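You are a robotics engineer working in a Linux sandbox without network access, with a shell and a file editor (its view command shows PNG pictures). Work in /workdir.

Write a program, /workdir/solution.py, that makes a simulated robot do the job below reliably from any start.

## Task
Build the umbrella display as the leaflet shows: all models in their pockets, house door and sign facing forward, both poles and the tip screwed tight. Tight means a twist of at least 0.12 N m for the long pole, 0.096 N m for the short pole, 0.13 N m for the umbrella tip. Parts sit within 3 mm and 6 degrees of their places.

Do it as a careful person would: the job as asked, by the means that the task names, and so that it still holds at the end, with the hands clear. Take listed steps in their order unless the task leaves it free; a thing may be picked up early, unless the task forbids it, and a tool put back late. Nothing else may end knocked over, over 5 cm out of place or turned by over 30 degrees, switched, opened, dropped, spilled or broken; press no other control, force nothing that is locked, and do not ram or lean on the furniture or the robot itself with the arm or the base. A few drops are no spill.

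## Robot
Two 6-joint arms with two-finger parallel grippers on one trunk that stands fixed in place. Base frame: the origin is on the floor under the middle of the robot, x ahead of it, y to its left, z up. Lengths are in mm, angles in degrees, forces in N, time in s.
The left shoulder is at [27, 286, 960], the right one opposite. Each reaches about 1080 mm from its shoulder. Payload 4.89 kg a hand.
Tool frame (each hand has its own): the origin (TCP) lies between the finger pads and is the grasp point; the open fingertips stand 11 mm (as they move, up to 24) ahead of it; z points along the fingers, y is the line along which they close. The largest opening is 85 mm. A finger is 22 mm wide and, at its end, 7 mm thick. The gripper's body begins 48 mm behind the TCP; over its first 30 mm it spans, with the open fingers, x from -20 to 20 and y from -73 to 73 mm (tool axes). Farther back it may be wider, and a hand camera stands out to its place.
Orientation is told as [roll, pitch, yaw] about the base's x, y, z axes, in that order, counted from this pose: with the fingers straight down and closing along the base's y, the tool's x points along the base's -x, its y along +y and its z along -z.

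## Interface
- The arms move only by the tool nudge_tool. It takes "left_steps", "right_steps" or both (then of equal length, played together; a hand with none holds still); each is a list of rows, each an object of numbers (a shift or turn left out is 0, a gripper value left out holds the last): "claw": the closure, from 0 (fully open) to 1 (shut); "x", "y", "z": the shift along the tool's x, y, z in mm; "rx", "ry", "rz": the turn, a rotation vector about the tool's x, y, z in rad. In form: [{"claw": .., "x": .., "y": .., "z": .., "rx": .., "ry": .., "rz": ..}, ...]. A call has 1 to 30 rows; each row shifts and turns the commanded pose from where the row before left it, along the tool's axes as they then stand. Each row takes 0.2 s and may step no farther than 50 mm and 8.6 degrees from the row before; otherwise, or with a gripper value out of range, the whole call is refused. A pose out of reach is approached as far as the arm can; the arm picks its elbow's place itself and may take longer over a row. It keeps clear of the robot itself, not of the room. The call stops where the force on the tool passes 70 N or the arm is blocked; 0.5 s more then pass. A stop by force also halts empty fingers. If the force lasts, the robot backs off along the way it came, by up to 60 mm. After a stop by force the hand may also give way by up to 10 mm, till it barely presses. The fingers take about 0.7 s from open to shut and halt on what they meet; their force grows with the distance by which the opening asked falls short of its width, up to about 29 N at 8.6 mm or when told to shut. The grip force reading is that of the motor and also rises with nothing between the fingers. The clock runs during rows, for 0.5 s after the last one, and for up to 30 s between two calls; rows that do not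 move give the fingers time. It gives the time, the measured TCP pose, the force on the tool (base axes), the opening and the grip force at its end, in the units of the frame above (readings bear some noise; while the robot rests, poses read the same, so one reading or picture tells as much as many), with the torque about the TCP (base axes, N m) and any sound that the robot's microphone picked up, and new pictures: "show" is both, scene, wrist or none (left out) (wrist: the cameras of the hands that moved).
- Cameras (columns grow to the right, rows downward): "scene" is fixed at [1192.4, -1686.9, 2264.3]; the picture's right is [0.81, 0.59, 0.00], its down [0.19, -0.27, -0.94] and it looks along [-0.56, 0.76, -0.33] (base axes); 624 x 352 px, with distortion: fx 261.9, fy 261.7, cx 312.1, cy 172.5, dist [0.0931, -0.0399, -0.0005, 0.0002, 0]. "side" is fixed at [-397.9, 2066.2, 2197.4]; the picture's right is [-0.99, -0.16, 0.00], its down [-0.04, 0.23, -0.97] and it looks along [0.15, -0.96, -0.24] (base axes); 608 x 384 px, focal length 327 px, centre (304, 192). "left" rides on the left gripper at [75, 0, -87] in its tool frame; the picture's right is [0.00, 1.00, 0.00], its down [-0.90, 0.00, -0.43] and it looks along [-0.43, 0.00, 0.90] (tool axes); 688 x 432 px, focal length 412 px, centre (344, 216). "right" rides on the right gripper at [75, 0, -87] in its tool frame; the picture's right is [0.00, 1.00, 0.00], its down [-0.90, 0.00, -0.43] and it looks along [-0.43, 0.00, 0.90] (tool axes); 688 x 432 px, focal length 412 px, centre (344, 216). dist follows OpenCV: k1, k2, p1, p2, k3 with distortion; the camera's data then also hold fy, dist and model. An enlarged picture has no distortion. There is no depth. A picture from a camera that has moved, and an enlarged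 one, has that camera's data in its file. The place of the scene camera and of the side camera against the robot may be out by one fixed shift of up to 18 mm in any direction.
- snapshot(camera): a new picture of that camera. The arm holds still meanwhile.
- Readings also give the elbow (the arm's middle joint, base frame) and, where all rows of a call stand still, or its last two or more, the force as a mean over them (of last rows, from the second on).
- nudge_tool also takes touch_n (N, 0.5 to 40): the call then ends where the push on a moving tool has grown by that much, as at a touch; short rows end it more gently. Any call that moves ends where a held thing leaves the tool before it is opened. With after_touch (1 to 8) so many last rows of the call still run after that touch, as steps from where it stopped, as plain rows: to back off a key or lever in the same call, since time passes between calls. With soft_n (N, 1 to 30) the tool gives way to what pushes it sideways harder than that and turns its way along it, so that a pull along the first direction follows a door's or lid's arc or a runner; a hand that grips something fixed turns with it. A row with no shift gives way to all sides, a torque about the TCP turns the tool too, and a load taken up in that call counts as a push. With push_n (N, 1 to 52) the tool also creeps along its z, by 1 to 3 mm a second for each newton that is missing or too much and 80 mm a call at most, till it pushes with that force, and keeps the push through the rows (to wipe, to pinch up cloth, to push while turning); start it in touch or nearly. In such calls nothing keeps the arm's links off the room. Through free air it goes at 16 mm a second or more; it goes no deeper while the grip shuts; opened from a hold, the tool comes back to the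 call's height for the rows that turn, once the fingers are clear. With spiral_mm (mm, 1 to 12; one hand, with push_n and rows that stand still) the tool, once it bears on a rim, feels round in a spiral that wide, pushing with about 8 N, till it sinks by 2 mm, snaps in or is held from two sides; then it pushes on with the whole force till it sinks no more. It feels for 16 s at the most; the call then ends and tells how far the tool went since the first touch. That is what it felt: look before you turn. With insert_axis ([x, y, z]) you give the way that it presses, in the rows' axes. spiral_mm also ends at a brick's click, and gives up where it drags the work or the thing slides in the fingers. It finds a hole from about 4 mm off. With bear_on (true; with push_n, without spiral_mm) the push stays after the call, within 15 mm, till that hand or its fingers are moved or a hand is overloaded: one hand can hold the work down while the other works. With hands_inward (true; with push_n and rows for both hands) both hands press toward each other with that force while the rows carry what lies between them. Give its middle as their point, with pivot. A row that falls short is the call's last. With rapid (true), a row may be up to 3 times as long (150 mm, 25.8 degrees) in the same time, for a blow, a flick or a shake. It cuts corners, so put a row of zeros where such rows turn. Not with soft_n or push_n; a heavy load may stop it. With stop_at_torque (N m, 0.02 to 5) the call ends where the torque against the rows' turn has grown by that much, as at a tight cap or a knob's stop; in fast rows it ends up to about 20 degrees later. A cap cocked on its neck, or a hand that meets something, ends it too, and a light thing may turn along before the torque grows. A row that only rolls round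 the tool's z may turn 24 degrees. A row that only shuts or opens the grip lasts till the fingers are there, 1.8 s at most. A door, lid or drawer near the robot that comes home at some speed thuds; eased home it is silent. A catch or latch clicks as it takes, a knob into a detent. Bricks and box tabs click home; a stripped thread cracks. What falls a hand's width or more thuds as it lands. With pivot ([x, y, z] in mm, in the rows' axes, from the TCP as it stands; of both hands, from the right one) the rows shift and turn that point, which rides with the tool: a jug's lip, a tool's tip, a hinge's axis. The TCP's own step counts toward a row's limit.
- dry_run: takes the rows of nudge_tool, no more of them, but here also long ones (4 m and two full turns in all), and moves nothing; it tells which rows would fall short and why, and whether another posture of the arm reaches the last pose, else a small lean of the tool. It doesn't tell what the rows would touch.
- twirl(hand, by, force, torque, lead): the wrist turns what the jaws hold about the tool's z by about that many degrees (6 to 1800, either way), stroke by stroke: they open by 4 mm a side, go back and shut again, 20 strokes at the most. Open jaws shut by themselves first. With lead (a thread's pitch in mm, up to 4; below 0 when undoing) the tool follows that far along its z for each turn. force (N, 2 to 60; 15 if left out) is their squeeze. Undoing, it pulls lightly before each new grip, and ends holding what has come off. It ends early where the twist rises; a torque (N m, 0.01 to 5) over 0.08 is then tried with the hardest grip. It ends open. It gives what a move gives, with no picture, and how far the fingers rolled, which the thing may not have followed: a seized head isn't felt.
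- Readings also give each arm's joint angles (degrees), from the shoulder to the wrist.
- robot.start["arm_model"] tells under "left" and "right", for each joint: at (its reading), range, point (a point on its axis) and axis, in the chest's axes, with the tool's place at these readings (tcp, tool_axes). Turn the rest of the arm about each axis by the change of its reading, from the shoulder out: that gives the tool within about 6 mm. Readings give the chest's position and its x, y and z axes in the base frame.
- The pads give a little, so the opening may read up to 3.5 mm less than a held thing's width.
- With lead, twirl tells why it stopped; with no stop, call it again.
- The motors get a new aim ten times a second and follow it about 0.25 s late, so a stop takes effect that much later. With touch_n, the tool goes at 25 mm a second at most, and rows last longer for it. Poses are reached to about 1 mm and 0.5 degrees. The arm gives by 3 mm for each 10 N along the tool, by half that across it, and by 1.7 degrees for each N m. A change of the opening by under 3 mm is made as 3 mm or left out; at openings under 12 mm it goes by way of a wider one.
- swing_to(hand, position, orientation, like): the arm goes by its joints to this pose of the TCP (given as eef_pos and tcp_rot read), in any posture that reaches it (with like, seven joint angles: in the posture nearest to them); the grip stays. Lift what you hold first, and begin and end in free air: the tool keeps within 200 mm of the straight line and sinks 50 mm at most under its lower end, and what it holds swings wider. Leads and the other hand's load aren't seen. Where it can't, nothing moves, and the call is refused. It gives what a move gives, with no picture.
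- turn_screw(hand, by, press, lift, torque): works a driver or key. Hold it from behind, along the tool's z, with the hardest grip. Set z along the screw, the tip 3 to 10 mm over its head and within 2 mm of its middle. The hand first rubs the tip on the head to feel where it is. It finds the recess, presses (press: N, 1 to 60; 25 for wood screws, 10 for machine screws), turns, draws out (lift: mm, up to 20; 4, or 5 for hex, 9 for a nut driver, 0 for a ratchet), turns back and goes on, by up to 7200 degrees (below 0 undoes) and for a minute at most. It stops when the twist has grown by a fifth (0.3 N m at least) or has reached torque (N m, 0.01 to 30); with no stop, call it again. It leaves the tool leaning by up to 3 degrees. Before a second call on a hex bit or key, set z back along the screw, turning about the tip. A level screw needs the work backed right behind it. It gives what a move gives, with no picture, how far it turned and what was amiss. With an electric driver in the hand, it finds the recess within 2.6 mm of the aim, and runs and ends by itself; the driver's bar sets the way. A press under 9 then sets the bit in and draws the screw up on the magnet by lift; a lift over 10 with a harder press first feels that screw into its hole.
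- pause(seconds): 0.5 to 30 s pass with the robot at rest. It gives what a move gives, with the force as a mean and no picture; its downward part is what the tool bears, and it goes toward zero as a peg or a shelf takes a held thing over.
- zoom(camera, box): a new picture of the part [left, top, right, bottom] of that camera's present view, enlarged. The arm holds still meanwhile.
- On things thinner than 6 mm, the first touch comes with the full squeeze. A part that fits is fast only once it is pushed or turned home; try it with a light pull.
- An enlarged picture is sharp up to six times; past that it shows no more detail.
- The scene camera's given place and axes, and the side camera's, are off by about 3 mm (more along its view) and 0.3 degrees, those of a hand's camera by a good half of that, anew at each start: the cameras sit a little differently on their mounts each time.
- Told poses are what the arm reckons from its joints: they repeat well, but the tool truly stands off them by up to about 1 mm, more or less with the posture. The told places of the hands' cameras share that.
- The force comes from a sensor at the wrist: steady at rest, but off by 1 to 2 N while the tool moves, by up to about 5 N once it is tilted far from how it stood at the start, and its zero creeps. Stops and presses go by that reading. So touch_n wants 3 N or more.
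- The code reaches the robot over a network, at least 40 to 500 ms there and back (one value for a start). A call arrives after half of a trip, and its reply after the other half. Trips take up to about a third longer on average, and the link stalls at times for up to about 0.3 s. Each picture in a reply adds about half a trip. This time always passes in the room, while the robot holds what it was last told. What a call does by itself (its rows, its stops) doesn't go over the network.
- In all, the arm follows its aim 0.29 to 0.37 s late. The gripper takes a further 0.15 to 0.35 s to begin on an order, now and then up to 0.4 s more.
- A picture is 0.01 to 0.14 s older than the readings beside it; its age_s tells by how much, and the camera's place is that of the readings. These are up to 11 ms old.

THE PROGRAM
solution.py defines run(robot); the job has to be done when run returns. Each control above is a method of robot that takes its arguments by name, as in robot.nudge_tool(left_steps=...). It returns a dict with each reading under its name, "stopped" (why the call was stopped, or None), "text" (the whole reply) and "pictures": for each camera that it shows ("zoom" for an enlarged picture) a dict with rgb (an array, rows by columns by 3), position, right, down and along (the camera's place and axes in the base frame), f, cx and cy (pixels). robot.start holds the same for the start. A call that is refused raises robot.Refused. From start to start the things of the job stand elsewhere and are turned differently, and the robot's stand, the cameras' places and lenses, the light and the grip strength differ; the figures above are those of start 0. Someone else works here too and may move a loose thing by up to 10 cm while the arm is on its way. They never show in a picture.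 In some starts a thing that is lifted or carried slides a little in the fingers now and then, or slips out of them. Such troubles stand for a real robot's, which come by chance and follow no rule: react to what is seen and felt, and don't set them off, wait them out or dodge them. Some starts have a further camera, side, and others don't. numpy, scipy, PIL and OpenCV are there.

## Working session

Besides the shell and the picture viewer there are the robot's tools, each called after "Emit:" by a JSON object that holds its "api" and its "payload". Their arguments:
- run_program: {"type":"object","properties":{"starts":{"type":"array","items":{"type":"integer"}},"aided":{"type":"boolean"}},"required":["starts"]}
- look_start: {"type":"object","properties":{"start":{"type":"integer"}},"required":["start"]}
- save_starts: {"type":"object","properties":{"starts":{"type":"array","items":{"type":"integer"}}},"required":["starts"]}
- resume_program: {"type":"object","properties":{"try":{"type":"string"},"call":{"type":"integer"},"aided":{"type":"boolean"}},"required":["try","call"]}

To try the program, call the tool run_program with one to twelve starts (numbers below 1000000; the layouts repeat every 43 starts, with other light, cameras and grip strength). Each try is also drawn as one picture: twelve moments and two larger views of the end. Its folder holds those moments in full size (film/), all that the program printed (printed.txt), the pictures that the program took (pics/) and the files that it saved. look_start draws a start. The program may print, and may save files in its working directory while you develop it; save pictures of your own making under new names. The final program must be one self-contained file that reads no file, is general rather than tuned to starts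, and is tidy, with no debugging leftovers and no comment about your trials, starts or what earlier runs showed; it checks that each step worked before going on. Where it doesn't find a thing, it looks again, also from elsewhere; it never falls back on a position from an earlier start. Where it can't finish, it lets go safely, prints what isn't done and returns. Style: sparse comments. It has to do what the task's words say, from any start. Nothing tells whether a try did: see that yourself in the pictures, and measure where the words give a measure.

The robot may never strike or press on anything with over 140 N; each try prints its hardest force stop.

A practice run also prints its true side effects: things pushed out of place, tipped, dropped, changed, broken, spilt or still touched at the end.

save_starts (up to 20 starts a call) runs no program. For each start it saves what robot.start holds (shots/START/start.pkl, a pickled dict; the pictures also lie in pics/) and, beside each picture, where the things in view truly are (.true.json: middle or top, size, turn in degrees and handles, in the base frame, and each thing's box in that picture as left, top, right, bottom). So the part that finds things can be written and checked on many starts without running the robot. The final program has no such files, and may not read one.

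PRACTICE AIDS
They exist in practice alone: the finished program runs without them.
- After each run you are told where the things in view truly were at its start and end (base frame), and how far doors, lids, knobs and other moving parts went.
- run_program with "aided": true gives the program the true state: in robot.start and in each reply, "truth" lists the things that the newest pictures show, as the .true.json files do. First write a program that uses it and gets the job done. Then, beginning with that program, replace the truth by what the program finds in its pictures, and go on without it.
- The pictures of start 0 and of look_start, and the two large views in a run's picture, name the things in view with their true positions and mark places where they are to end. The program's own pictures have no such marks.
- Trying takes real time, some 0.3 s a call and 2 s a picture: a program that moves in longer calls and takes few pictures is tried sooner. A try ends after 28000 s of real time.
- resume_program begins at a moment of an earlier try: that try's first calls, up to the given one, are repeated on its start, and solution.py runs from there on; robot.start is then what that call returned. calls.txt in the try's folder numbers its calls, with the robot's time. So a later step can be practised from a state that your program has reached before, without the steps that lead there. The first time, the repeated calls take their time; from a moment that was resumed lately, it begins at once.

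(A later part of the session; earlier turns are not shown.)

```bash
cd /workdir && ls && wc -l src/*.py && cat build.sh && cat src/a_head.py src/b_shapes.py src/b_things.py
```

```text
__pycache__
brief.sh
build.sh
dev
mont.py
pics
runs
shots
show.sh
solution.py
src
src_022
src_025
start0
tab.py
   92 src/a_head.py
  123 src/b_shapes.py
  130 src/b_things.py
  214 src/c_vision.py
  222 src/c_world.py
  124 src/d_arm.py
  170 src/e_plan.py
  675 src/f_job.py
 1750 total
#!/bin/bash
# build.sh [dev files...]
cd /workdir
cat src/a_head.py src/b_shapes.py src/b_things.py src/c_vision.py src/c_world.py src/d_arm.py src/e_plan.py src/f_job.py "$@" > solution.py
python -m py_compile solution.py
"""Builds the umbrella display. The left hand assembles; the right hand fetches what lies out of its reach."""
import math
import re
from collections import namedtuple
from functools import cached_property, lru_cache
from itertools import product, takewhile

import cv2
import numpy as np
from numpy.lib.stride_tricks import sliding_window_view
from scipy.spatial import ConvexHull
from scipy.spatial.transform import Rotation

UP = np.array([0.0, 0.0, 1.0])
TABLE = 740.0


class Trouble(Exception):
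    """A step did not work and has to be tried afresh."""


class BaseLost(Trouble):
    pass


# ---------------------------------------------------------------- poses

def pose(p=(0, 0, 0), rot=None):
    T = np.eye(4)
    T[:3, 3] = p
    if rot is not None:
        T[:3, :3] = rot
    return T


def shift(x=0.0, y=0.0, z=0.0):
    return pose((x, y, z))


def turn(axis, degrees):
    c, s = math.cos(math.radians(degrees)), math.sin(math.radians(degrees))
    i, j = {'x': (1, 2), 'y': (2, 0), 'z': (0, 1)}[axis]
    T = np.eye(4)
    T[i, i], T[i, j], T[j, i], T[j, j] = c, -s, s, c
    return T


def twist(v):
    return pose(v[:3], Rotation.from_rotvec(v[3:]).as_matrix())


def untwist(T):
    return np.r_[T[:3, 3], Rotation.from_matrix(T[:3, :3]).as_rotvec()]


def inv(T):
    return pose(-T[:3, :3].T @ T[:3, 3], T[:3, :3].T)


def apply(T, points):
    return np.asarray(points, float) @ T[:3, :3].T + T[:3, 3]


def norm(v):
    return np.linalg.norm(v, axis=-1)


def angle(A, B):
    return math.degrees(math.acos(np.clip(((A[:3, :3] * B[:3, :3]).sum() - 1) / 2, -1, 1)))


def gap(A, B):
    return float(norm(A[:3, 3] - B[:3, 3]))


def heading(T):
    return math.degrees(math.atan2(T[1, 0], T[0, 0]))


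def lean_of(T):
    """Degrees between the z axis of T and the upright line."""
    return math.degrees(math.acos(min(abs(T[2, 2]), 1)))


def between(A, B, step, swing=7.5):
    """Poses on the straight way from A (left out) to B."""
    v = untwist(inv(A) @ B)
    n = max(1, math.ceil(max(norm(v[:3]) / step, math.degrees(norm(v[3:])) / swing)))
    return [A @ twist(v * i / n) for i in range(1, n + 1)]


DOWN = turn('y', 180)


# ---------------------------------------------------------------- shapes

ANY = (-999, 999)
PAINTS = {  # ranges of hue, of saturation and of brightness against the table
    'teal': ((152, 195), (0.17, 9), (0.1, 9)), 'green': ((62, 108), (0.2, 9), (0.2, 9)),
    'sky': ((197, 214), (0.13, 9), (0.2, 9)), 'blue': ((215, 248), (0.2, 9), (0.15, 9)),
    'red': ((-12, 15), (0.35, 9), (0.2, 9)), 'orange': ((16, 29), (0.6, 9), (0.2, 9)),
    'wood': ((23, 35), (0.35, 0.63), (0.3, 9)), 'brass': ((33, 62), (0.5, 9), (0.15, 9)),
    'white': (ANY, (-9, 0.3), (0.68, 9)), 'grey': (ANY, (-9, 0.2), (-9, 0.95)),
    'steel': (ANY, (-9, 0.35), ANY), 'black': (ANY, ANY, (-9, 0.5))}
PAINT_NAMES = list(PAINTS)
WHITE = PAINT_NAMES.index('white')


class Solid:
    """A convex piece of one paint."""

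    def __init__(self, paint, corners):
        self.paint, self.corners = PAINT_NAMES.index(paint), np.array(corners, float)
        hull = ConvexHull(self.corners)
        planes, face = np.unique(hull.equations.round(5) + 0.0, axis=0, return_inverse=True)
        face = face.ravel()
        self.normals, self.offsets = planes[:, :3], planes[:, 3]
        self.centre = (self.corners.min(0) + self.corners.max(0)) / 2
        self.radius = norm(self.corners - self.centre).max()
        self.triangles = self.corners[hull.simplices]
        self.edges = [(*self.corners[np.delete(hull.simplices[i], k)], self.normals[face[i]], self.normals[face[j]])
                      for i, row in enumerate(hull.neighbors) for k, j in enumerate(row) if face[i] < face[j]]

    def meet(self, origin, rays):
        """Indices of the unit rays that hit, and their depths."""
        v = self.centre - origin
        near = np.flatnonzero(v @ v - (rays @ v) ** 2 < self.radius ** 2)
        slope = rays[near] @ self.normals.T
        slope[slope == 0] = 1e-12
        t = -(self.normals @ origin + self.offsets) / slope
        enter, leave = np.where(slope < 0, t, -np.inf).max(1), np.where(slope > 0, t, np.inf).min(1)
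        hit = (enter < leave) & (enter > 0)
        return near[hit], enter[hit]

    def skin(self, spacing):
        points = []
        for a, b, c in self.triangles:
            n = math.ceil(max(norm(b - a), norm(c - a), norm(c - b)) / spacing)
            i, j = np.nonzero(np.add.outer(np.arange(n + 1), np.arange(n + 1)) <= n)
            points.append(a + np.outer(i, b - a) / n + np.outer(j, c - a) / n)
        points = np.vstack(points)
        return points[np.unique(np.floor(points / spacing * 1.5), axis=0, return_index=True)[1]]


class Model:
    def __init__(self, *solids):
        self.solids = solids
        self.corners = np.vstack([s.corners for s in solids])
        self.edges = np.array([e for s in solids for e in s.edges])
        self.centre = (self.corners.min(0) + self.corners.max(0)) / 2
        self.radius = norm(self.corners - self.centre).max()


def box(paint, x, y, z):
    """Each span is a pair, or a half width about the middle."""
    return Solid(paint, list(product(*[s if isinstance(s, tuple) else (-s, s) for s in (x, y, z)])))


def mirrored(paint, axis, corners):
    corners = np.array(corners, float)
    return Solid(paint, np.vstack([corners, corners * (1 - 2 * np.eye(3)[axis])]))


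def lathe(paint, profile, sides=24, at=(0, 0), span=(0, 360)):
    angles = np.radians(np.arange(span[0], min(span[1] + 1, span[0] + 360), 360 / sides))
    return Solid(paint, [(at[0] + r * math.cos(a), at[1] + r * math.sin(a), z) for r, z in profile for a in angles])


def stud(foot, top, at=(0, 0)):
    return lathe('steel', [(3.9, foot), (3.9, top - 2), (3, top)], 12, at)


def cast(origin, rays, scene):
    """Depth, paint and owner of what each ray meets first among (model, pose) pairs."""
    depth, paint, owner = np.full(len(rays), np.inf), np.full(len(rays), -1), np.full(len(rays), -1)
    for k, (model, T) in enumerate(scene):
        o = apply(inv(T), origin)
        d = rays @ T[:3, :3]
        v = model.centre - o
        near = np.flatnonzero(v @ v - (d @ v) ** 2 < model.radius ** 2)
        d = d[near]
        for solid in model.solids if len(near) else ():
            i, t = solid.meet(o, d)
            i = near[i]
            first = t < depth[i]
            i = i[first]
            depth[i], paint[i], owner[i] = t[first], solid.paint, k
    return depth, paint, owner


def fingertip(width):
    """How far the fingertips stand ahead of the TCP."""
    return math.sqrt(57.5 ** 2 - (width / 2 - 5.7) ** 2) - 33


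@lru_cache(None)
def fingers(width):
    h, tip = width / 2, fingertip(width)
    solids = [box('black', 20, 42, (-100, -48))]
    for s in (1, -1):
        solids += [box('black', 11, (s * h, s * (h + 7)), (tip - 37, tip)),
                   box('black', 8, (s * (h + 7), s * (h + 13.5)), (tip - 40, tip - 6)),
                   mirrored('black', 0, [(x, s * y, z) for x, y, z in [
                       (14, h + 1, tip - 37), (14, h + 15, tip - 37), (14, h + 1, tip - 50), (14, h + 33, tip - 44),
                       (20, 10, -66), (14, 73, -66), (20, 10, -86), (14, 73, -86)]])]
    return Model(*solids)


@lru_cache(None)
def hand_points(width):
    body = [box('black', (30, 100), 19, (-135, -83)), box('black', (-55, -30), 20, (-120, -82)),
            lathe('black', [(40, -100), (40, -190)], 12)]
    fine = [s.skin(3) for s in fingers(width).solids[1:] if s.radius < 25]
    coarse = [s.skin(7) for s in (*fingers(width).solids, *body) if s.radius >= 25]
    return np.vstack(fine + coarse)


# ---------------------------------------------------------------- the kit

Grip = namedtuple('Grip', 'axis point width depths cost', defaults=[0])  # axis None: round about z
X, Y, Z = range(3)
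BASE_TOP, POCKET_FLOOR, STUD_Y, PEG_STEP, PITCH, THREAD_RUN = 20, 15, 20, 52, 1.25, 5


class Thing:
    """key: the paint by which it is sought. seat: its place on the base. period: the turn about z after which it
    looks the same (0: round). entry: how far it sinks into its pocket or over its stud. falls: other ways it can lie.
    torque: the twist to ask for on its thread. lead: degrees by which a later step drags it round.
    two_faced: only its paint tells front from back. pegged: it comes standing on the pole board."""

    def __init__(self, name, key, solids, seat=None, period=360, entry=0, grips=(), falls=(), torque=0, lead=0,
                 two_faced=False, pegged=False):
        self.name, self.key, self.model = name, PAINT_NAMES.index(key), Model(*solids)
        self.seat, self.period, self.entry, self.grips = seat, period, entry, grips
        self.torque, self.lead, self.two_faced, self.pegged = torque, lead, two_faced, pegged
        self.paints = sorted({s.paint for s in solids})
        self.stacked = seat is not None and seat[2, 3] >= BASE_TOP
        self.wide = self.model.radius > 80
        self.rests = [np.eye(4)] + [self.on_table(R) for R in falls]
        # A squat thing that is let go in one of these tilted poses drops upright.
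        squat = abs(solids[0].corners[:, :2]).max(0).min() > 0.8 * self.model.centre[2]
        self.rocks = [self.on_table(turn(axis, a)) for axis in 'xy' for a in (28, -28) if squat and falls]
        self.anchor = max((s for s in solids if s.paint == self.key), key=lambda s: s.radius).centre
        self.skin = np.vstack([s.skin(8) for s in solids])
        self.pose, self.fixed, self.tight = None, False, False

    def on_table(self, R):
        return shift(z=-apply(R, self.model.corners)[:, 2].min()) @ R

    def headings(self, T, step):
        period = self.period if abs(T[2, 2]) > 0.99 else 360
        return range(0, period or 1, step)


def pocket(x, y):
    return box('teal', x, y, (19.9, 20.03))


def bore(radius, foot, top, sides=16):
    return lathe('black', [(radius, foot), (radius, top)], sides)


def either_way(axis, degrees):
    return [turn(axis, degrees), turn(axis, -degrees)]


def pole_grips(height, depth, length):
    return [Grip(None, (0, 0, height), 16, (depth, 5, 2, 0)),
            Grip(None, (0, 0, 0.6 * height), 16, (5, 2, 0), 4), Grip(None, (0, 0, 9), 16, (5, 2, 0), 6),
            Grip(Z, (0, 0, length / 2), length, (4, 2), 9)]


def make_base():
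    return Thing('base', 'green', [
        box('teal', 100, 85, (0, 19.95)), box('green', (-100, 28.3), (-6.9, 85), (19.9, 20)),
        box('sky', (28.3, 100), (-6.9, 85), (19.9, 20)), box('grey', 100, (-47.6, -6.9), (19.9, 20)),
        pocket((-77, -31.1), (11, 52.7)), pocket((37.3, 67.2), (-0.1, 67.6)), pocket(36.9, (-42.1, -9.6)),
        pocket(55.6, (-77.1, -62)), stud(BASE_TOP, 39.2, (0, STUD_Y))])


def make_board():
    pegs = [lathe('wood', [(3.6, 10), (3.6, 19)], 12, (x, 0)) for x in (-PEG_STEP, 0, PEG_STEP)]
    return Thing('pole board', 'wood', [box('wood', 75, 24.8, (0, 10)), *pegs], period=180)


def make_models():
    house = [box('green', 22.1, 20.1, (1.2, 8)), box('white', 18, 15, (8, 32.1)),
             mirrored('red', Y, [(-19.9, 17, 32.1), (19.9, 17, 32.1), (0, 17, 46.9)]),
             box('teal', 4.1, (-15.3, -14), (8, 23.9)),
             *[box('sky', x, (-15.3, -14), (17.5, 26)) for x in ((7.5, 14.6), (-14.6, -7.5))]]
    hull = [(x, y, z) for x, y in ((0, -30.4), (11.8, -5.6), (10.6, 27.9)) for z in (8, 19.3)]
    boat = [box('sky', 14, 33.1, (1.1, 8)), mirrored('orange', X, hull),
            box('white', 7.6, (-3.7, 15.9), (19.3, 30)), box('black', 7.9, (-4, 8), (23.6, 27.6))]
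    sign = [box('teal', 55.3, 7.1, (1.1, 40)), box('white', 53.5, (-7.2, -6), (7.4, 38.4))]
    body = [(x, 12.7, z) for x, z in ((-34, 11.3), (33.8, 11.3), (-34, 21.3), (33.8, 18.9), (15.7, 22))]
    car = [box('grey', 36.2, 15.1, (1.2, 8)), mirrored('blue', Y, body),
           mirrored('blue', Y, [(-24.3, 12.1, 20), (15.5, 12.1, 20), (-17.2, 11.6, 30.9), (6.1, 11.6, 30.9)]),
           mirrored('black', Y, [(12.8, 10, 23.3), (7.6, 10, 29.3), (5, 10, 26)]),
           mirrored('black', Y, [(-22.3, 10, 23.3), (-18.4, 10, 29.3), (-16, 10, 26)])]
    return [
        Thing('house', 'red', house, shift(-54, 31.9, POCKET_FLOOR), entry=5, two_faced=True,
              grips=[Grip(Y, (0, 0, 36), 34, (12, 7)), Grip(X, (0, 0, 32), 40, (12, 7), 2)],
              falls=either_way('y', 95) + either_way('x', 97) + either_way('y', 143)),
        Thing('boat', 'orange', boat, shift(52.3, 33.8, POCKET_FLOOR), entry=5,
              grips=[Grip(X, (0, 6, 26), 16, (4, 1)), Grip(X, (0, 2, 16), 23.5, (5, 2), 1),
                     Grip(Y, (0, 0, 6), 66, (3, 0), 6)],
              falls=either_way('y', 104) + [turn('x', 180)]),
        Thing('sign', 'teal', sign, shift(0, -69.7, POCKET_FLOOR), entry=5, two_faced=True,
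              grips=[Grip(Y, (0, 0, 28), 14, (12, 7)), Grip(Y, (25, 0, 25), 14, (10,), 3),
                     Grip(Y, (-25, 0, 25), 14, (10,), 3), Grip(Z, (0, 0, 20), 40, (4, 0), 6)],
              falls=either_way('x', 90) + either_way('y', 90) + [turn('x', 180)]),
        Thing('car', 'blue', car, shift(0, -25.9, POCKET_FLOOR), entry=5,
              grips=[Grip(Y, (-1, 0, 18), 26, (7, 3)), Grip(X, (0, 0, 6), 72, (3, 0), 6)],
              falls=either_way('x', 99) + [turn('x', 180)])]


def make_umbrella():
    ring = [lathe('brass', [(15.1, 0), (15.1, 10)], 32), bore(4.5, 9, 10.03), bore(4.5, -0.03, 1)]
    long_pole = [lathe('teal', [(8, 0), (8, 70)]), stud(70, 79)]
    short_pole = [lathe('white', [(8.1, 0), (8.1, 50)]), stud(50, 77)]
    dome = [(82.9, 1), (65.2, 21.2), (40.4, 36.6), (13.3, 42.2)]
    panels = [lathe('white', [(r, z + 0.2) for r, z in dome], 8, span=(a, a + 45)) for a in (45, 225)]
    canopy = [lathe('teal', dome, 8), *panels, lathe('teal', [(13, 39), (13, 57)]), bore(4.4, 50, 57.03)]
    tip = [lathe('brass', [(8.8, 0), (8.8, 12.1), (3.9, 18.1)]), lathe('brass', [(3.9, 18.1), (2.9, 30)], 16),
           bore(4, -0.03, 1, 12)]
    rolled = [turn('y', 90)]
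    return [
        Thing('foot ring', 'brass', ring, shift(0, STUD_Y, BASE_TOP), period=0, entry=19, falls=rolled,
              grips=[Grip(None, (0, 0, 5), 30, (2.5, 0))]),
        Thing('long pole', 'teal', long_pole, shift(0, STUD_Y, 30), period=0, entry=4, falls=rolled, torque=0.22,
              grips=pole_grips(58, 12, 79), pegged=True),
        Thing('short pole', 'white', short_pole, shift(0, STUD_Y, 100), period=0, entry=4, falls=rolled, torque=0.21,
              grips=pole_grips(41, 10, 77), pegged=True),
        Thing('canopy', 'teal', canopy, shift(0, STUD_Y, 111.2), period=180, entry=27, lead=2.5,
              grips=[Grip(None, (0, 0, 51), 26, (5.5, 2))]),
        Thing('tip', 'brass', tip, shift(0, STUD_Y, 168), period=0, entry=4, falls=rolled, torque=0.18,
              grips=[Grip(None, (0, 0, 7), 17.6, (4.5, 2, 0, -2.5)), Grip(None, (0, 0, 29), 8, (4,), 9),
                     Grip(Z, (0, 0, 15), 30, (4, 2), 9)])]


def make_surroundings():
    """The room that the leaning leaflet takes, from its front edge back, and the next station, from the base."""
    leaflet = mirrored('white', X, [(225, -4, 0), (225, 115, 270), (225, 150, 270), (225, 200, 0)])
    station = [box('white', (-800, -455), y, (0, height)) for y, height in (((-330, 150), 75), ((150, 400), 280))]
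    return Thing('leaflet', 'white', [leaflet]), Thing('next station', 'white', station)
```

```bash
cd /workdir && cat src/c_vision.py src/c_world.py
```

```text
# ---------------------------------------------------------------- pictures

TABLE_TINT = np.array([1.08, 1.0, 0.87])
SIDE = 2  # pixels from an edge to where the paints on its two sides are read


def band(values, span, soft):
    return np.clip(np.minimum(values - span[0], span[1] - values) / soft + 0.5, 0, 1)


class View:
    def __init__(self, picture, arm):
        axes = Rotation.from_matrix(np.column_stack([picture[k] for k in ('right', 'down', 'along')])).as_matrix()
        self.told = pose(picture['position'], axes)
        self.f, self.middle = picture['f'], np.array([picture['cx'], picture['cy']]) - 0.5
        self.rgb, self.arm, self.tool = picture['rgb'], arm, arm.at
        self.size = np.array(self.rgb.shape[1::-1])
        self.fingers = (fingers(round(min(arm.width, 85))), arm.at)

    @property
    def lens(self):
        return self.told @ self.arm.lens_fix

    @cached_property
    def colour(self):
        return cv2.GaussianBlur((self.rgb * (TABLE_TINT / self.arm.table_colour)).astype(np.float32), (0, 0), 0.7)

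    @cached_property
    def paints(self):
        """For each paint, how well each pixel fits it, from 0 to 1."""
        hue, saturation, value = cv2.split(cv2.cvtColor(self.colour, cv2.COLOR_RGB2HSV))
        hue[hue > 320] -= 360
        return np.array([band(hue, h, 4) * band(saturation, s, 0.08) * band(value, v, 0.15)
                         for h, s, v in PAINTS.values()], np.float16)

    @cached_property
    def contrast(self):
        slope = np.dstack([cv2.Sobel(self.colour, -1, *d) for d in ((0, 1), (1, 0))])
        slope = norm(slope) / 4
        return cv2.dilate(slope / (slope + 0.12), np.ones((3, 3)))

    def project(self, points):
        p = apply(inv(self.lens), points)
        return p[..., :2] / np.maximum(p[..., 2:], 1) * self.f + self.middle

    def rays(self, pixels):
        d = np.column_stack([(pixels - self.middle) / self.f, np.ones(len(pixels))]) @ self.lens[:3, :3].T
        return d / norm(d)[:, None]

    def cast(self, pixels, scene):
        return cast(self.lens[:3, 3], self.rays(pixels), [*scene, self.fingers])

    def unexplained(self, pixels, scene):
        """How ill the paints of the scene fit these pixels, from 0 to 1."""
        paint = self.cast(pixels, scene)[1]
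        return 1 - self.paints[(paint, *self.index(pixels))].astype(float) * ((paint >= 0) & (paint != WHITE))

    def on_level(self, pixel, z):
        eye, ray = self.lens[:3, 3], self.rays(np.array([pixel]))[0]
        return eye + ray * (z - eye[2]) / min(ray[2], -1e-6)

    def scale(self, point):
        """Pixels to the millimetre."""
        return self.f / max(apply(inv(self.lens), point)[2], 1)

    def inside(self, pixels, margin=0):
        return np.all((pixels >= margin) & (pixels <= self.size - 1 - margin), axis=-1)

    def index(self, pixels):
        p = np.clip(np.rint(pixels), 0, self.size - 1).astype(int)
        return p[..., 1], p[..., 0]


def outline(view, own, others):
    """Points on the visible edges of own, their normals in the picture and the paints on both sides."""
    eye, ends = view.lens[:3, 3], []
    for model, T in own:
        a, _, n1, n2 = model.edges.transpose(1, 0, 2)
        look = apply(inv(T), eye) - a
        front1, front2 = (look * n1).sum(1) > 0, (look * n2).sum(1) > 0
        ends.append(apply(T, model.edges[(front1 != front2) | (front1 & ((n1 * n2).sum(1) < 0.75)), :2]))
    ends = np.vstack(ends)
    along = np.diff(view.project(ends), axis=1)[:, 0]
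    length = np.clip(norm(along), 1e-6, 700)
    total = np.cumsum(length)
    at = np.arange(1, total[-1], np.clip(total[-1] / 700, 2, 12))
    i = np.searchsorted(total, at)
    points = ends[i, 1] + (ends[i, 0] - ends[i, 1]) * ((total[i] - at) / length[i])[:, None]
    normals = along[i, ::-1] * (1, -1) / np.maximum(norm(along[i]), 1e-6)[:, None]
    pixels = view.project(points)
    seen = np.flatnonzero(view.inside(pixels, 4))
    seen = seen[view.cast(pixels[seen], own + others)[0] > norm(points[seen] - eye) - 0.25]
    points, normals, pixels = points[seen], normals[seen], pixels[seen]
    sides = [view.cast(pixels + s * normals, own + others) for s in (-SIDE, SIDE)]
    free = np.all([owner != len(own + others) for _, _, owner in sides], axis=0)
    return points[free], normals[free], np.array([paint[free] for _, paint, _ in sides])


def edges(view, pixels, normals, paints, reach):
    """How far along each normal, within reach pixels, the picture has an edge between these paints, and how clearly."""
    if not len(pixels):
        return np.zeros((2, 0))
    k, distinct = 2 * SIDE, paints[0] != paints[1]
    steps = np.arange(-round(2 * reach) - k, round(2 * reach) + k + 1) / 2
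    grid = (pixels[:, None] + steps[:, None] * normals[:, None]).astype(np.float32)
    colours = cv2.remap(view.colour, grid, None, cv2.INTER_LINEAR, borderMode=cv2.BORDER_REPLICATE)
    slope = np.pad(norm(colours[:, 4:] - colours[:, :-4]), ((0, 0), (2, 2)))
    before, here, after = slope[:, k - 1:-k - 1], slope[:, k:-k], slope[:, k + 1:1 - k]
    faint = 0.04 + 0.04 * np.minimum(colours[:, k:-k].max(2), 1)
    clear = here ** 2 / (here ** 2 + faint ** 2) * (here > before) * (here >= after)
    rows, columns = view.index(grid)
    dark = 0.7 * band(colours.max(2), (-9, 0.25), 0.15)
    first, second = np.s_[:, :-2 * k], np.s_[:, 2 * k:]
    for paint, near, far in ((paints[0], first, second), (paints[1], second, first)):
        like = view.paints[paint[:, None], rows, columns].astype(np.float32)
        clear *= np.where(paint[:, None] >= 0, np.maximum(0.15 + 0.85 * like, dark)[near], 1)
        clear *= np.where(((paint >= 0) & distinct)[:, None], 1 - 0.6 * like[far], 1)
    i, j = np.arange(len(pixels)), (clear * (1 - 0.5 * (steps[k:-k] / (reach + 0.5)) ** 2)).argmax(1)
    bend = np.minimum(before[i, j] - 2 * here[i, j] + after[i, j], -1e-6)
    return steps[k:-k][j] + np.clip((before[i, j] - after[i, j]) / bend / 4, -0.3, 0.3), clear[i, j]


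def trace(view, own, others, reach):
    """Outline points, their normals, where the picture has that edge along each normal, how clearly,
    and whether the paint changes there."""
    points, normals, paints = outline(view, own, others)
    pixels, distinct = view.project(points), paints[0] != paints[1]
    scale = view.scale(apply(own[0][1], own[0][0].centre))
    offset, clear = edges(view, pixels, normals, paints, np.clip(reach * scale, 1.5, 40))
    return points, normals, (pixels * normals).sum(1) + offset, clear, distinct


def stayed(before, after, model, hold):
    """The share of a load's crosswise edges that two views from the same hand show at the same pixels."""
    points, normals, paints = outline(before, [(model, before.tool @ hold)], [])
    (was, clear), (now, still) = (edges(v, before.project(points), normals, 0 * paints - 1, 3) for v in (before, after))
    weight = normals[:, 1] ** 2 * (clear > 0.5)
    return weight @ ((abs(now - was) < 0.8) & (still > 0.25)) / max(weight.sum(), 1)


def align(views, own, others, frame, spread, reaches=(4, 2, 1, 0.6), arm=None):
    """The rigid move that lays own on its edges in the views; spread is its likely size along and about
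    the axes of frame (mm, degrees). With arm, the mounting of that arm's camera is solved for as well."""
    stiffness = 1 / np.r_[spread[:3], np.radians(spread[3:]), [2.5] * 3, [0.006] * 3] ** 2
    state = np.r_[np.zeros(6), untwist(arm.lens_fix) if arm else np.zeros(6)]
    move = np.eye(4)
    for reach in reaches:
        traces = [trace(view, [(model, move @ T) for model, T in own], others, reach) for view in views]
        traces = [(view, apply(inv(move), points), normals, target, clear * np.where(distinct, 1, 0.5 * (reach <= 2)))
                  for view, (points, normals, target, clear, distinct) in zip(views, traces) if len(points) > 8]
        for _ in range(4):
            H, g = np.diag(stiffness), -stiffness * state
            for view, points, normals, target, weight in traces:
                world = apply(move, points)
                p = apply(inv(view.lens), world)
                size = p[:, 2] / view.f
                error = (target - (view.project(world) * normals).sum(1)) * size
                across = np.column_stack([normals, -(normals * p[:, :2]).sum(1) / p[:, 2]])
                local = across @ view.lens[:3, :3].T @ frame[:3, :3]
                lever = apply(inv(frame), world) - state[:3]
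                J = np.hstack([local, np.cross(lever, local), -across, -np.cross(p, across)])
                J[:, 6:] *= view.arm is arm
                w = weight / (1 + (error / np.maximum(reach / 3, 0.5 * size)) ** 2) ** 2
                w = w / (0.2 ** 2 + (0.4 * size) ** 2) * min(1, 60 / len(w))
                H, g = H + J.T @ (w[:, None] * J), g + J.T @ (w * error)
            state = state + np.linalg.solve(H, g)
            move = frame @ twist(state[:6]) @ inv(frame)
            if arm:
                arm.lens_fix = twist(state[6:])
    return move


def window(view, model, T, cells):
    """A square grid of pixels round the model."""
    centre = apply(T, model.centre)
    step = 2.3 * model.radius * view.scale(centre) / cells
    grid = np.dstack(np.meshgrid(*[np.arange(cells) - (cells - 1) / 2] * 2)).reshape(-1, 2)
    return view.project(centre) + grid * step, step


def agreement(views, model, T, others):
    """How well the views bear out the model at T, from 0 to 1, and how many views' worth of it they show."""
    colour, found, sought, shown = np.zeros((2, len(PAINTS))), 0.0, 1e-6, 0.0
    for view in views:
        pixels, _ = window(view, model, T, 56)
        whole = (cast(view.lens[:3, 3], view.rays(pixels), [(model, T)])[2] == 0).sum()
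        pixels = pixels[view.inside(pixels)]
        _, paint, owner = view.cast(pixels, [(model, T)] + others)
        pixels, paint = pixels[owner == 0], paint[owner == 0]
        if len(pixels) < 0.15 * whole + 1:
            continue
        shown += len(pixels) / whole
        colour += [np.bincount(paint, w, len(PAINTS)) for w in (view.paints[(paint, *view.index(pixels))], None)]
        points, normals, target, clear, distinct = trace(view, [(model, T)], others, 1.2)
        near = abs(target - (view.project(points) * normals).sum(1)) < 0.7 + 0.5 * view.scale(apply(T, model.centre))
        weight = np.where(distinct, 1, 0.25)
        found += weight @ (near & (clear > np.where(distinct, 0.12, 0.3)))
        sought += weight.sum()
    share = np.sqrt(colour[1])
    return (colour[0] / np.maximum(share, 1)).sum() / max(share.sum(), 1) * found / sought, shown


def novelty(views, model, T, others):
    """The share of the model's pixels that fit its paints but not those of the things behind it."""
    fresh = [np.zeros(1)]
    for view in views:
        pixels, _ = window(view, model, T, 40)
        pixels = pixels[view.inside(pixels)]
        _, paint, owner = view.cast(pixels, [(model, T)] + others)
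        pixels, paint = pixels[owner == 0], paint[owner == 0]
        fresh.append(view.paints[(paint, *view.index(pixels))] * view.unexplained(pixels, others))
    return np.concatenate(fresh).mean()


# ---------------------------------------------------------------- finding things

GOOD = 0.45  # agreement at which a thing counts as seen
RESTING, LEANING = (6, 6, 0.8, 0.5, 0.5, 12), (6, 6, 5, 12, 12, 12)


def patches(thing, view, others):
    """Masks of what nothing known accounts for: the thing's main paint, and any of its paints over other things."""
    grid = np.dstack(np.meshgrid(np.arange(1.5, view.size[0], 4), np.arange(1.5, view.size[1], 4)))
    _, paint, owner = (a.reshape(grid.shape[:2]) for a in view.cast(grid.reshape(-1, 2), others))
    cell = view.index(grid)
    unsure = (paint == WHITE) | (owner == len(others))
    its_own = view.paints[thing.paints].max(0)[cell] > 0.5
    covered = its_own & (paint >= 0) & ~unsure & (view.paints[(paint, *cell)] < 0.3)
    covered = cv2.morphologyEx(covered.astype(np.uint8), cv2.MORPH_OPEN, np.ones((3, 3)))
    taken = cv2.dilate((unsure | (paint == thing.key)).astype(np.uint8), np.ones((2, 2)))
    covered, taken = (cv2.resize(m, view.size, interpolation=cv2.INTER_NEAREST) > 0 for m in (covered, taken))
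    keyed = (view.paints[thing.key] > 0.5) & ~taken
    if thing.key == WHITE:
        grey = np.clip(view.colour[..., 2] * 110, 0, 255).astype(np.uint8)
        keyed &= grey > 1.12 * cv2.medianBlur(grey, 71)
    return keyed, keyed | covered


def blobs(thing, view, masks):
    """Middles of the patches in the masks that are about as large as the thing."""
    found = {}
    for mask in masks:
        mask = cv2.morphologyEx(mask.astype(np.uint8), cv2.MORPH_OPEN, np.ones((3, 3)))
        _, _, stats, middles = cv2.connectedComponentsWithStats(mask)
        for area, middle in zip(stats[1:, 4], middles[1:]):
            spot = view.on_level(middle, TABLE + 15)
            share = area / (thing.model.radius * view.scale(spot)) ** 2
            if 0.07 < share < 12 and 150 < spot[0] < 1100 and abs(spot[1]) < 800:
                found[tuple(middle)] = min(share, 1)
    return [np.array(middle) for middle in sorted(found, key=found.get, reverse=True)[:8 * len(masks)]]


def support(points, scene):
    """The level of the table, the pole board or the base at these points."""
    level = np.full(np.shape(points)[:-1], TABLE)
    for model, T in scene:
        slab = model.solids[0].corners
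        if len(slab) == 8 and slab[:, 2].max() <= BASE_TOP and slab[:, 0].max() > 70:
            over = np.all(abs(apply(inv(T), points)[..., :2]) < slab[:, :2].max(0) - 3, axis=-1)
            level[over] = TABLE + round(slab[:, 2].max())
    return level[()]


def guesses(thing, view, middle, others, rests, cells=30, slack=5):
    """Scored poses of the thing round a patch, by sliding its silhouettes over the picture."""
    levels = {TABLE} | {support(view.on_level(middle, TABLE + z), others) for z in (15, 30, 45)}
    step = 2.4 * norm(thing.model.corners - thing.anchor).max() * view.scale(view.on_level(middle, TABLE + 25)) / cells
    n = cells + 2 * slack
    grid = middle + (np.dstack(np.meshgrid(np.arange(n), np.arange(n))) - (n - 1) / 2) * step
    known = view.inside(grid) & (view.cast(grid.reshape(-1, 2), [])[2] < 0).reshape(n, n)
    paints, cell = thing.paints, view.index(grid)
    fresh = 0.4 + 0.6 * view.unexplained(grid.reshape(-1, 2), others).reshape(n, n)
    layers = np.where(known, [view.paints[p][cell] * fresh for p in paints] + [view.contrast[cell]], 0.25)
    windows = sliding_window_view(layers.astype(np.float32), (cells, cells), (1, 2)).transpose(1, 2, 0, 3, 4)
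    windows = windows.reshape((2 * slack + 1) ** 2, -1)
    rays = view.rays(grid[slack:-slack, slack:-slack].reshape(-1, 2))
    scored = []
    for level, rest in product(levels, rests):
        for yaw in thing.headings(rest, 15):
            T = turn('z', yaw) @ rest
            anchor = apply(T, thing.anchor)
            T = pose(view.on_level(middle, level + anchor[2]) - anchor) @ T
            paint = cast(view.lens[:3, 3], rays, [(thing.model, T)])[1].reshape(cells, cells)
            own = np.array([paint == p for p in paints], np.float32)
            roots = np.sqrt(own.sum((1, 2)))
            body = (paint >= 0).astype(np.uint8)
            rim = cv2.dilate(body, np.ones((3, 3))) - body
            weights = own / (np.maximum(roots, 1) * max(roots.sum(), 1))[:, None, None]
            weights[paints.index(thing.key)] -= 0.6 * rim / max(rim.sum(), 1) * (thing.key != WHITE)
            edge = body - cv2.erode(body, np.ones((3, 3))) + rim
            score = windows @ np.r_[weights.ravel(), 0.5 * edge.ravel() / max(edge.sum(), 1)].astype(np.float32)
            offset = np.array(divmod(score.argmax(), 2 * slack + 1))[::-1] - slack
            T = pose(view.on_level(middle + offset * step, level + anchor[2]) - apply(T, thing.anchor)) @ T
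            scored.append((score.max() - 0.15 * (support(apply(T, thing.model.centre), others) != level), T))
    return scored


def facing(thing, T, views, others):
    """Square millimetres of picture that speak for T rather than T turned half round, less those against."""
    vote = 0
    for view in views:
        pixels, step = window(view, thing.model, T, 90)
        pixels = pixels[view.inside(pixels)]
        _, a, first = view.cast(pixels, [(thing.model, T)] + others)
        _, b, second = view.cast(pixels, [(thing.model, T @ turn('z', 180))] + others)
        differ = (first == 0) & (second == 0) & (a != b)
        cells = view.index(pixels[differ])
        like = view.paints[(a[differ], *cells)].astype(float) - view.paints[(b[differ], *cells)]
        vote += like.sum() * (step / view.scale(T[:3, 3])) ** 2
    return vote


def levelled(thing, T):
    """T with a slight lean from a resting pose taken out."""
    up = T[:3, :3] @ max((R[2, :3] for R in thing.rests), key=lambda v: v @ T[2, :3])
    if not thing.period and abs(T[2, 2]) < 0.5:
        up = UP - T[:3, 2] * T[2, 2]
    if up[2] < math.cos(math.radians(3)):
        return T
    centre = pose(apply(T, thing.model.centre))
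    return centre @ twist(np.r_[0, 0, 0, np.cross(up, UP)]) @ inv(centre) @ T


def refine(thing, T, views, others, spread=RESTING):
    """The pose near T that fits best, and its agreement."""
    centre = apply(T, thing.model.centre)
    views = [v for v in views if v.inside(v.project(centre), -thing.model.radius * v.scale(centre) / 2)]
    if not views:
        return 0, T
    start = levelled(thing, T)
    reaches = (14, 8, 4, 2, 1, 0.6) if thing.model.radius > 100 else (6, 3, 1.5, 0.8, 0.6)
    T = align(views, [(thing.model, start)], others, pose(centre), spread, reaches) @ start
    if not thing.period:
        T = T @ turn('z', -heading(inv(start) @ T))
    if thing.two_faced and facing(thing, T, views, others) < -5:
        T = T @ turn('z', 180)
    score, shown = agreement(views, thing.model, T, others)
    corners = apply(T, thing.model.corners)
    sunk = (support(corners, others) - corners[:, 2]).max() > 7.5
    return score * min(1, shown / 0.5) * min(1, 0.3 + 3.5 * novelty(views, thing.model, T, others)) * (not sunk), T


def search(thing, views, others, hints=(), fallen=False):
    """The best agreement and pose of the thing anywhere in the views."""
    rests = thing.rests if fallen else thing.rests[:1]
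    scored = [guess for view in views for middle in blobs(thing, view, patches(thing, view, others)[:1 + fallen])
              for guess in guesses(thing, view, middle, others, rests)]
    tries = []
    for _, T in sorted(scored, key=lambda g: -g[0]):
        if len(tries) < (10 if fallen else 6) and all(gap(T, U) > 12 or angle(T, U) > 25 for U in tries):
            tries.append(T)
    return max((refine(thing, T, views, others) for T in [*hints, *tries]), key=lambda r: r[0], default=(0, None))


def table_points(views, points, scene):
    """For each view: where it shows these points of the table top, and whether nothing known hides them."""
    for view in views:
        pixels = view.project(points)
        free = view.inside(pixels, 2)
        free[free] = view.cast(pixels[free], scene)[2] < 0
        yield view, pixels, free


def find_leaflet(views, base, scene):
    """The leaflet's front edge is the long straight line on the table behind the base."""
    xs, ys = np.arange(-400, 401, 8), np.arange(70, 330)
    points = apply(base, np.dstack([*np.meshgrid(xs, ys), np.zeros((len(ys), len(xs)))]))
    total, count = np.zeros((2, len(ys) - 2, len(xs)), np.float32)
    for view, pixels, free in table_points(views, points, scene):
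        grey = np.log(cv2.remap(view.colour.mean(2), pixels.astype(np.float32), None, cv2.INTER_LINEAR) + 0.05)
        free = cv2.erode(free.astype(np.uint8), np.ones((9, 3)))[1:-1]
        total += np.clip(grey[2:] - grey[:-2], -0.1, 0.1) * free
        count += free
    slope, lines = total / (count + 0.5), []
    for yaw in np.arange(-20, 20.1, 0.5):
        shear = np.array([[1, 0, 0], [8 * math.tan(math.radians(yaw)), 1, -400 * math.tan(math.radians(yaw))]])
        sheared = cv2.warpAffine(slope, shear, slope.shape[::-1], flags=cv2.INTER_LINEAR | cv2.WARP_INVERSE_MAP)
        strength = abs(cv2.blur(sheared, (53, 1)))[55:200, 30:-30]
        lines.append((strength.max(), yaw, strength))
    top, yaw, strength = max(lines, key=lambda line: line[0])
    row = np.flatnonzero(strength.max(1) > 0.6 * top)[0]
    x = xs[30 + strength.max(0).argmax()]
    return base @ shift(x, ys[56 + row] + x * math.tan(math.radians(yaw))) @ turn('z', yaw)


# ---------------------------------------------------------------- free room

MAP_ORIGIN, MAP_SIZE = np.array([100, -850]), np.array([1200, 1800])
MARGINS = (1, 2, 4, 7, 12, 25, 60)
CLUTTER_HEIGHT = 75


def map_cells(points):
    return tuple(np.clip(points[:, :2] - MAP_ORIGIN + 0.5, 0, MAP_SIZE - 1).astype(int).T)


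def find_clutter(views, scene):
    """Cells of the map where every view shows something coloured that is not part of the kit."""
    grid = np.dstack(np.meshgrid(*[np.arange(2.5, n, 5) for n in MAP_SIZE], indexing='ij')) + MAP_ORIGIN
    votes = np.zeros((2, *grid.shape[:2]))
    coloured = [PAINT_NAMES.index(p) for p in ('wood', 'red', 'orange', 'blue', 'black')]
    for view, pixels, free in table_points(views, np.dstack([grid, np.full(grid.shape[:2], TABLE)]), scene):
        free = cv2.erode(free.astype(np.uint8), np.ones((3, 3)))
        votes += [free * (view.paints[coloured].max(0)[view.index(pixels)] > 0.4), free]
    mask = cv2.morphologyEx((votes[0] > 0.6 * votes[1]).astype(np.uint8), cv2.MORPH_OPEN, np.ones((4, 4)))
    return cv2.resize(mask, MAP_SIZE[::-1], interpolation=cv2.INTER_NEAREST) > 0


class Room:
    """Heights of everything on the table, widened by each of the margins."""

    def __init__(self, scene, clutter):
        height = np.where(clutter, TABLE + CLUTTER_HEIGHT, TABLE).astype(np.float32)
        for model, T in scene:
            corners = apply(T, model.corners)[:, :2] - MAP_ORIGIN
            low, high = (np.clip(c, 0, MAP_SIZE - 1).astype(int) for c in (corners.min(0), corners.max(0) + 2))
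            cells = np.mgrid[low[0]:high[0], low[1]:high[1]].reshape(2, -1)
            eye = np.r_[T[:2, 3], 1e5]
            rays = np.column_stack([cells.T + MAP_ORIGIN, np.full(cells.shape[1], T[2, 3])]) - eye
            rays /= norm(rays)[:, None]
            top = eye[2] + rays[:, 2] * cast(eye, rays, [(model, T)])[0]
            height[tuple(cells)] = np.maximum(height[tuple(cells)], top)
        self.heights = {}
        for before, margin in zip((0, *MARGINS), MARGINS):
            shape = cv2.MORPH_ELLIPSE if margin < 20 else cv2.MORPH_RECT
            height = cv2.dilate(height, cv2.getStructuringElement(shape, (2 * (margin - before) + 1,) * 2))
            self.heights[margin] = height

    def above(self, points, margin, headroom):
        return bool((points[:, 2] > self.heights[margin][map_cells(points)] + headroom).all())

    def clearance(self, points, headroom=1.4):
        """The widest margin, up to 12, that the points keep on a vertical way in and out; 0 if none."""
        return max(takewhile(lambda margin: self.above(points, margin, headroom), MARGINS[:5]), default=0)
```

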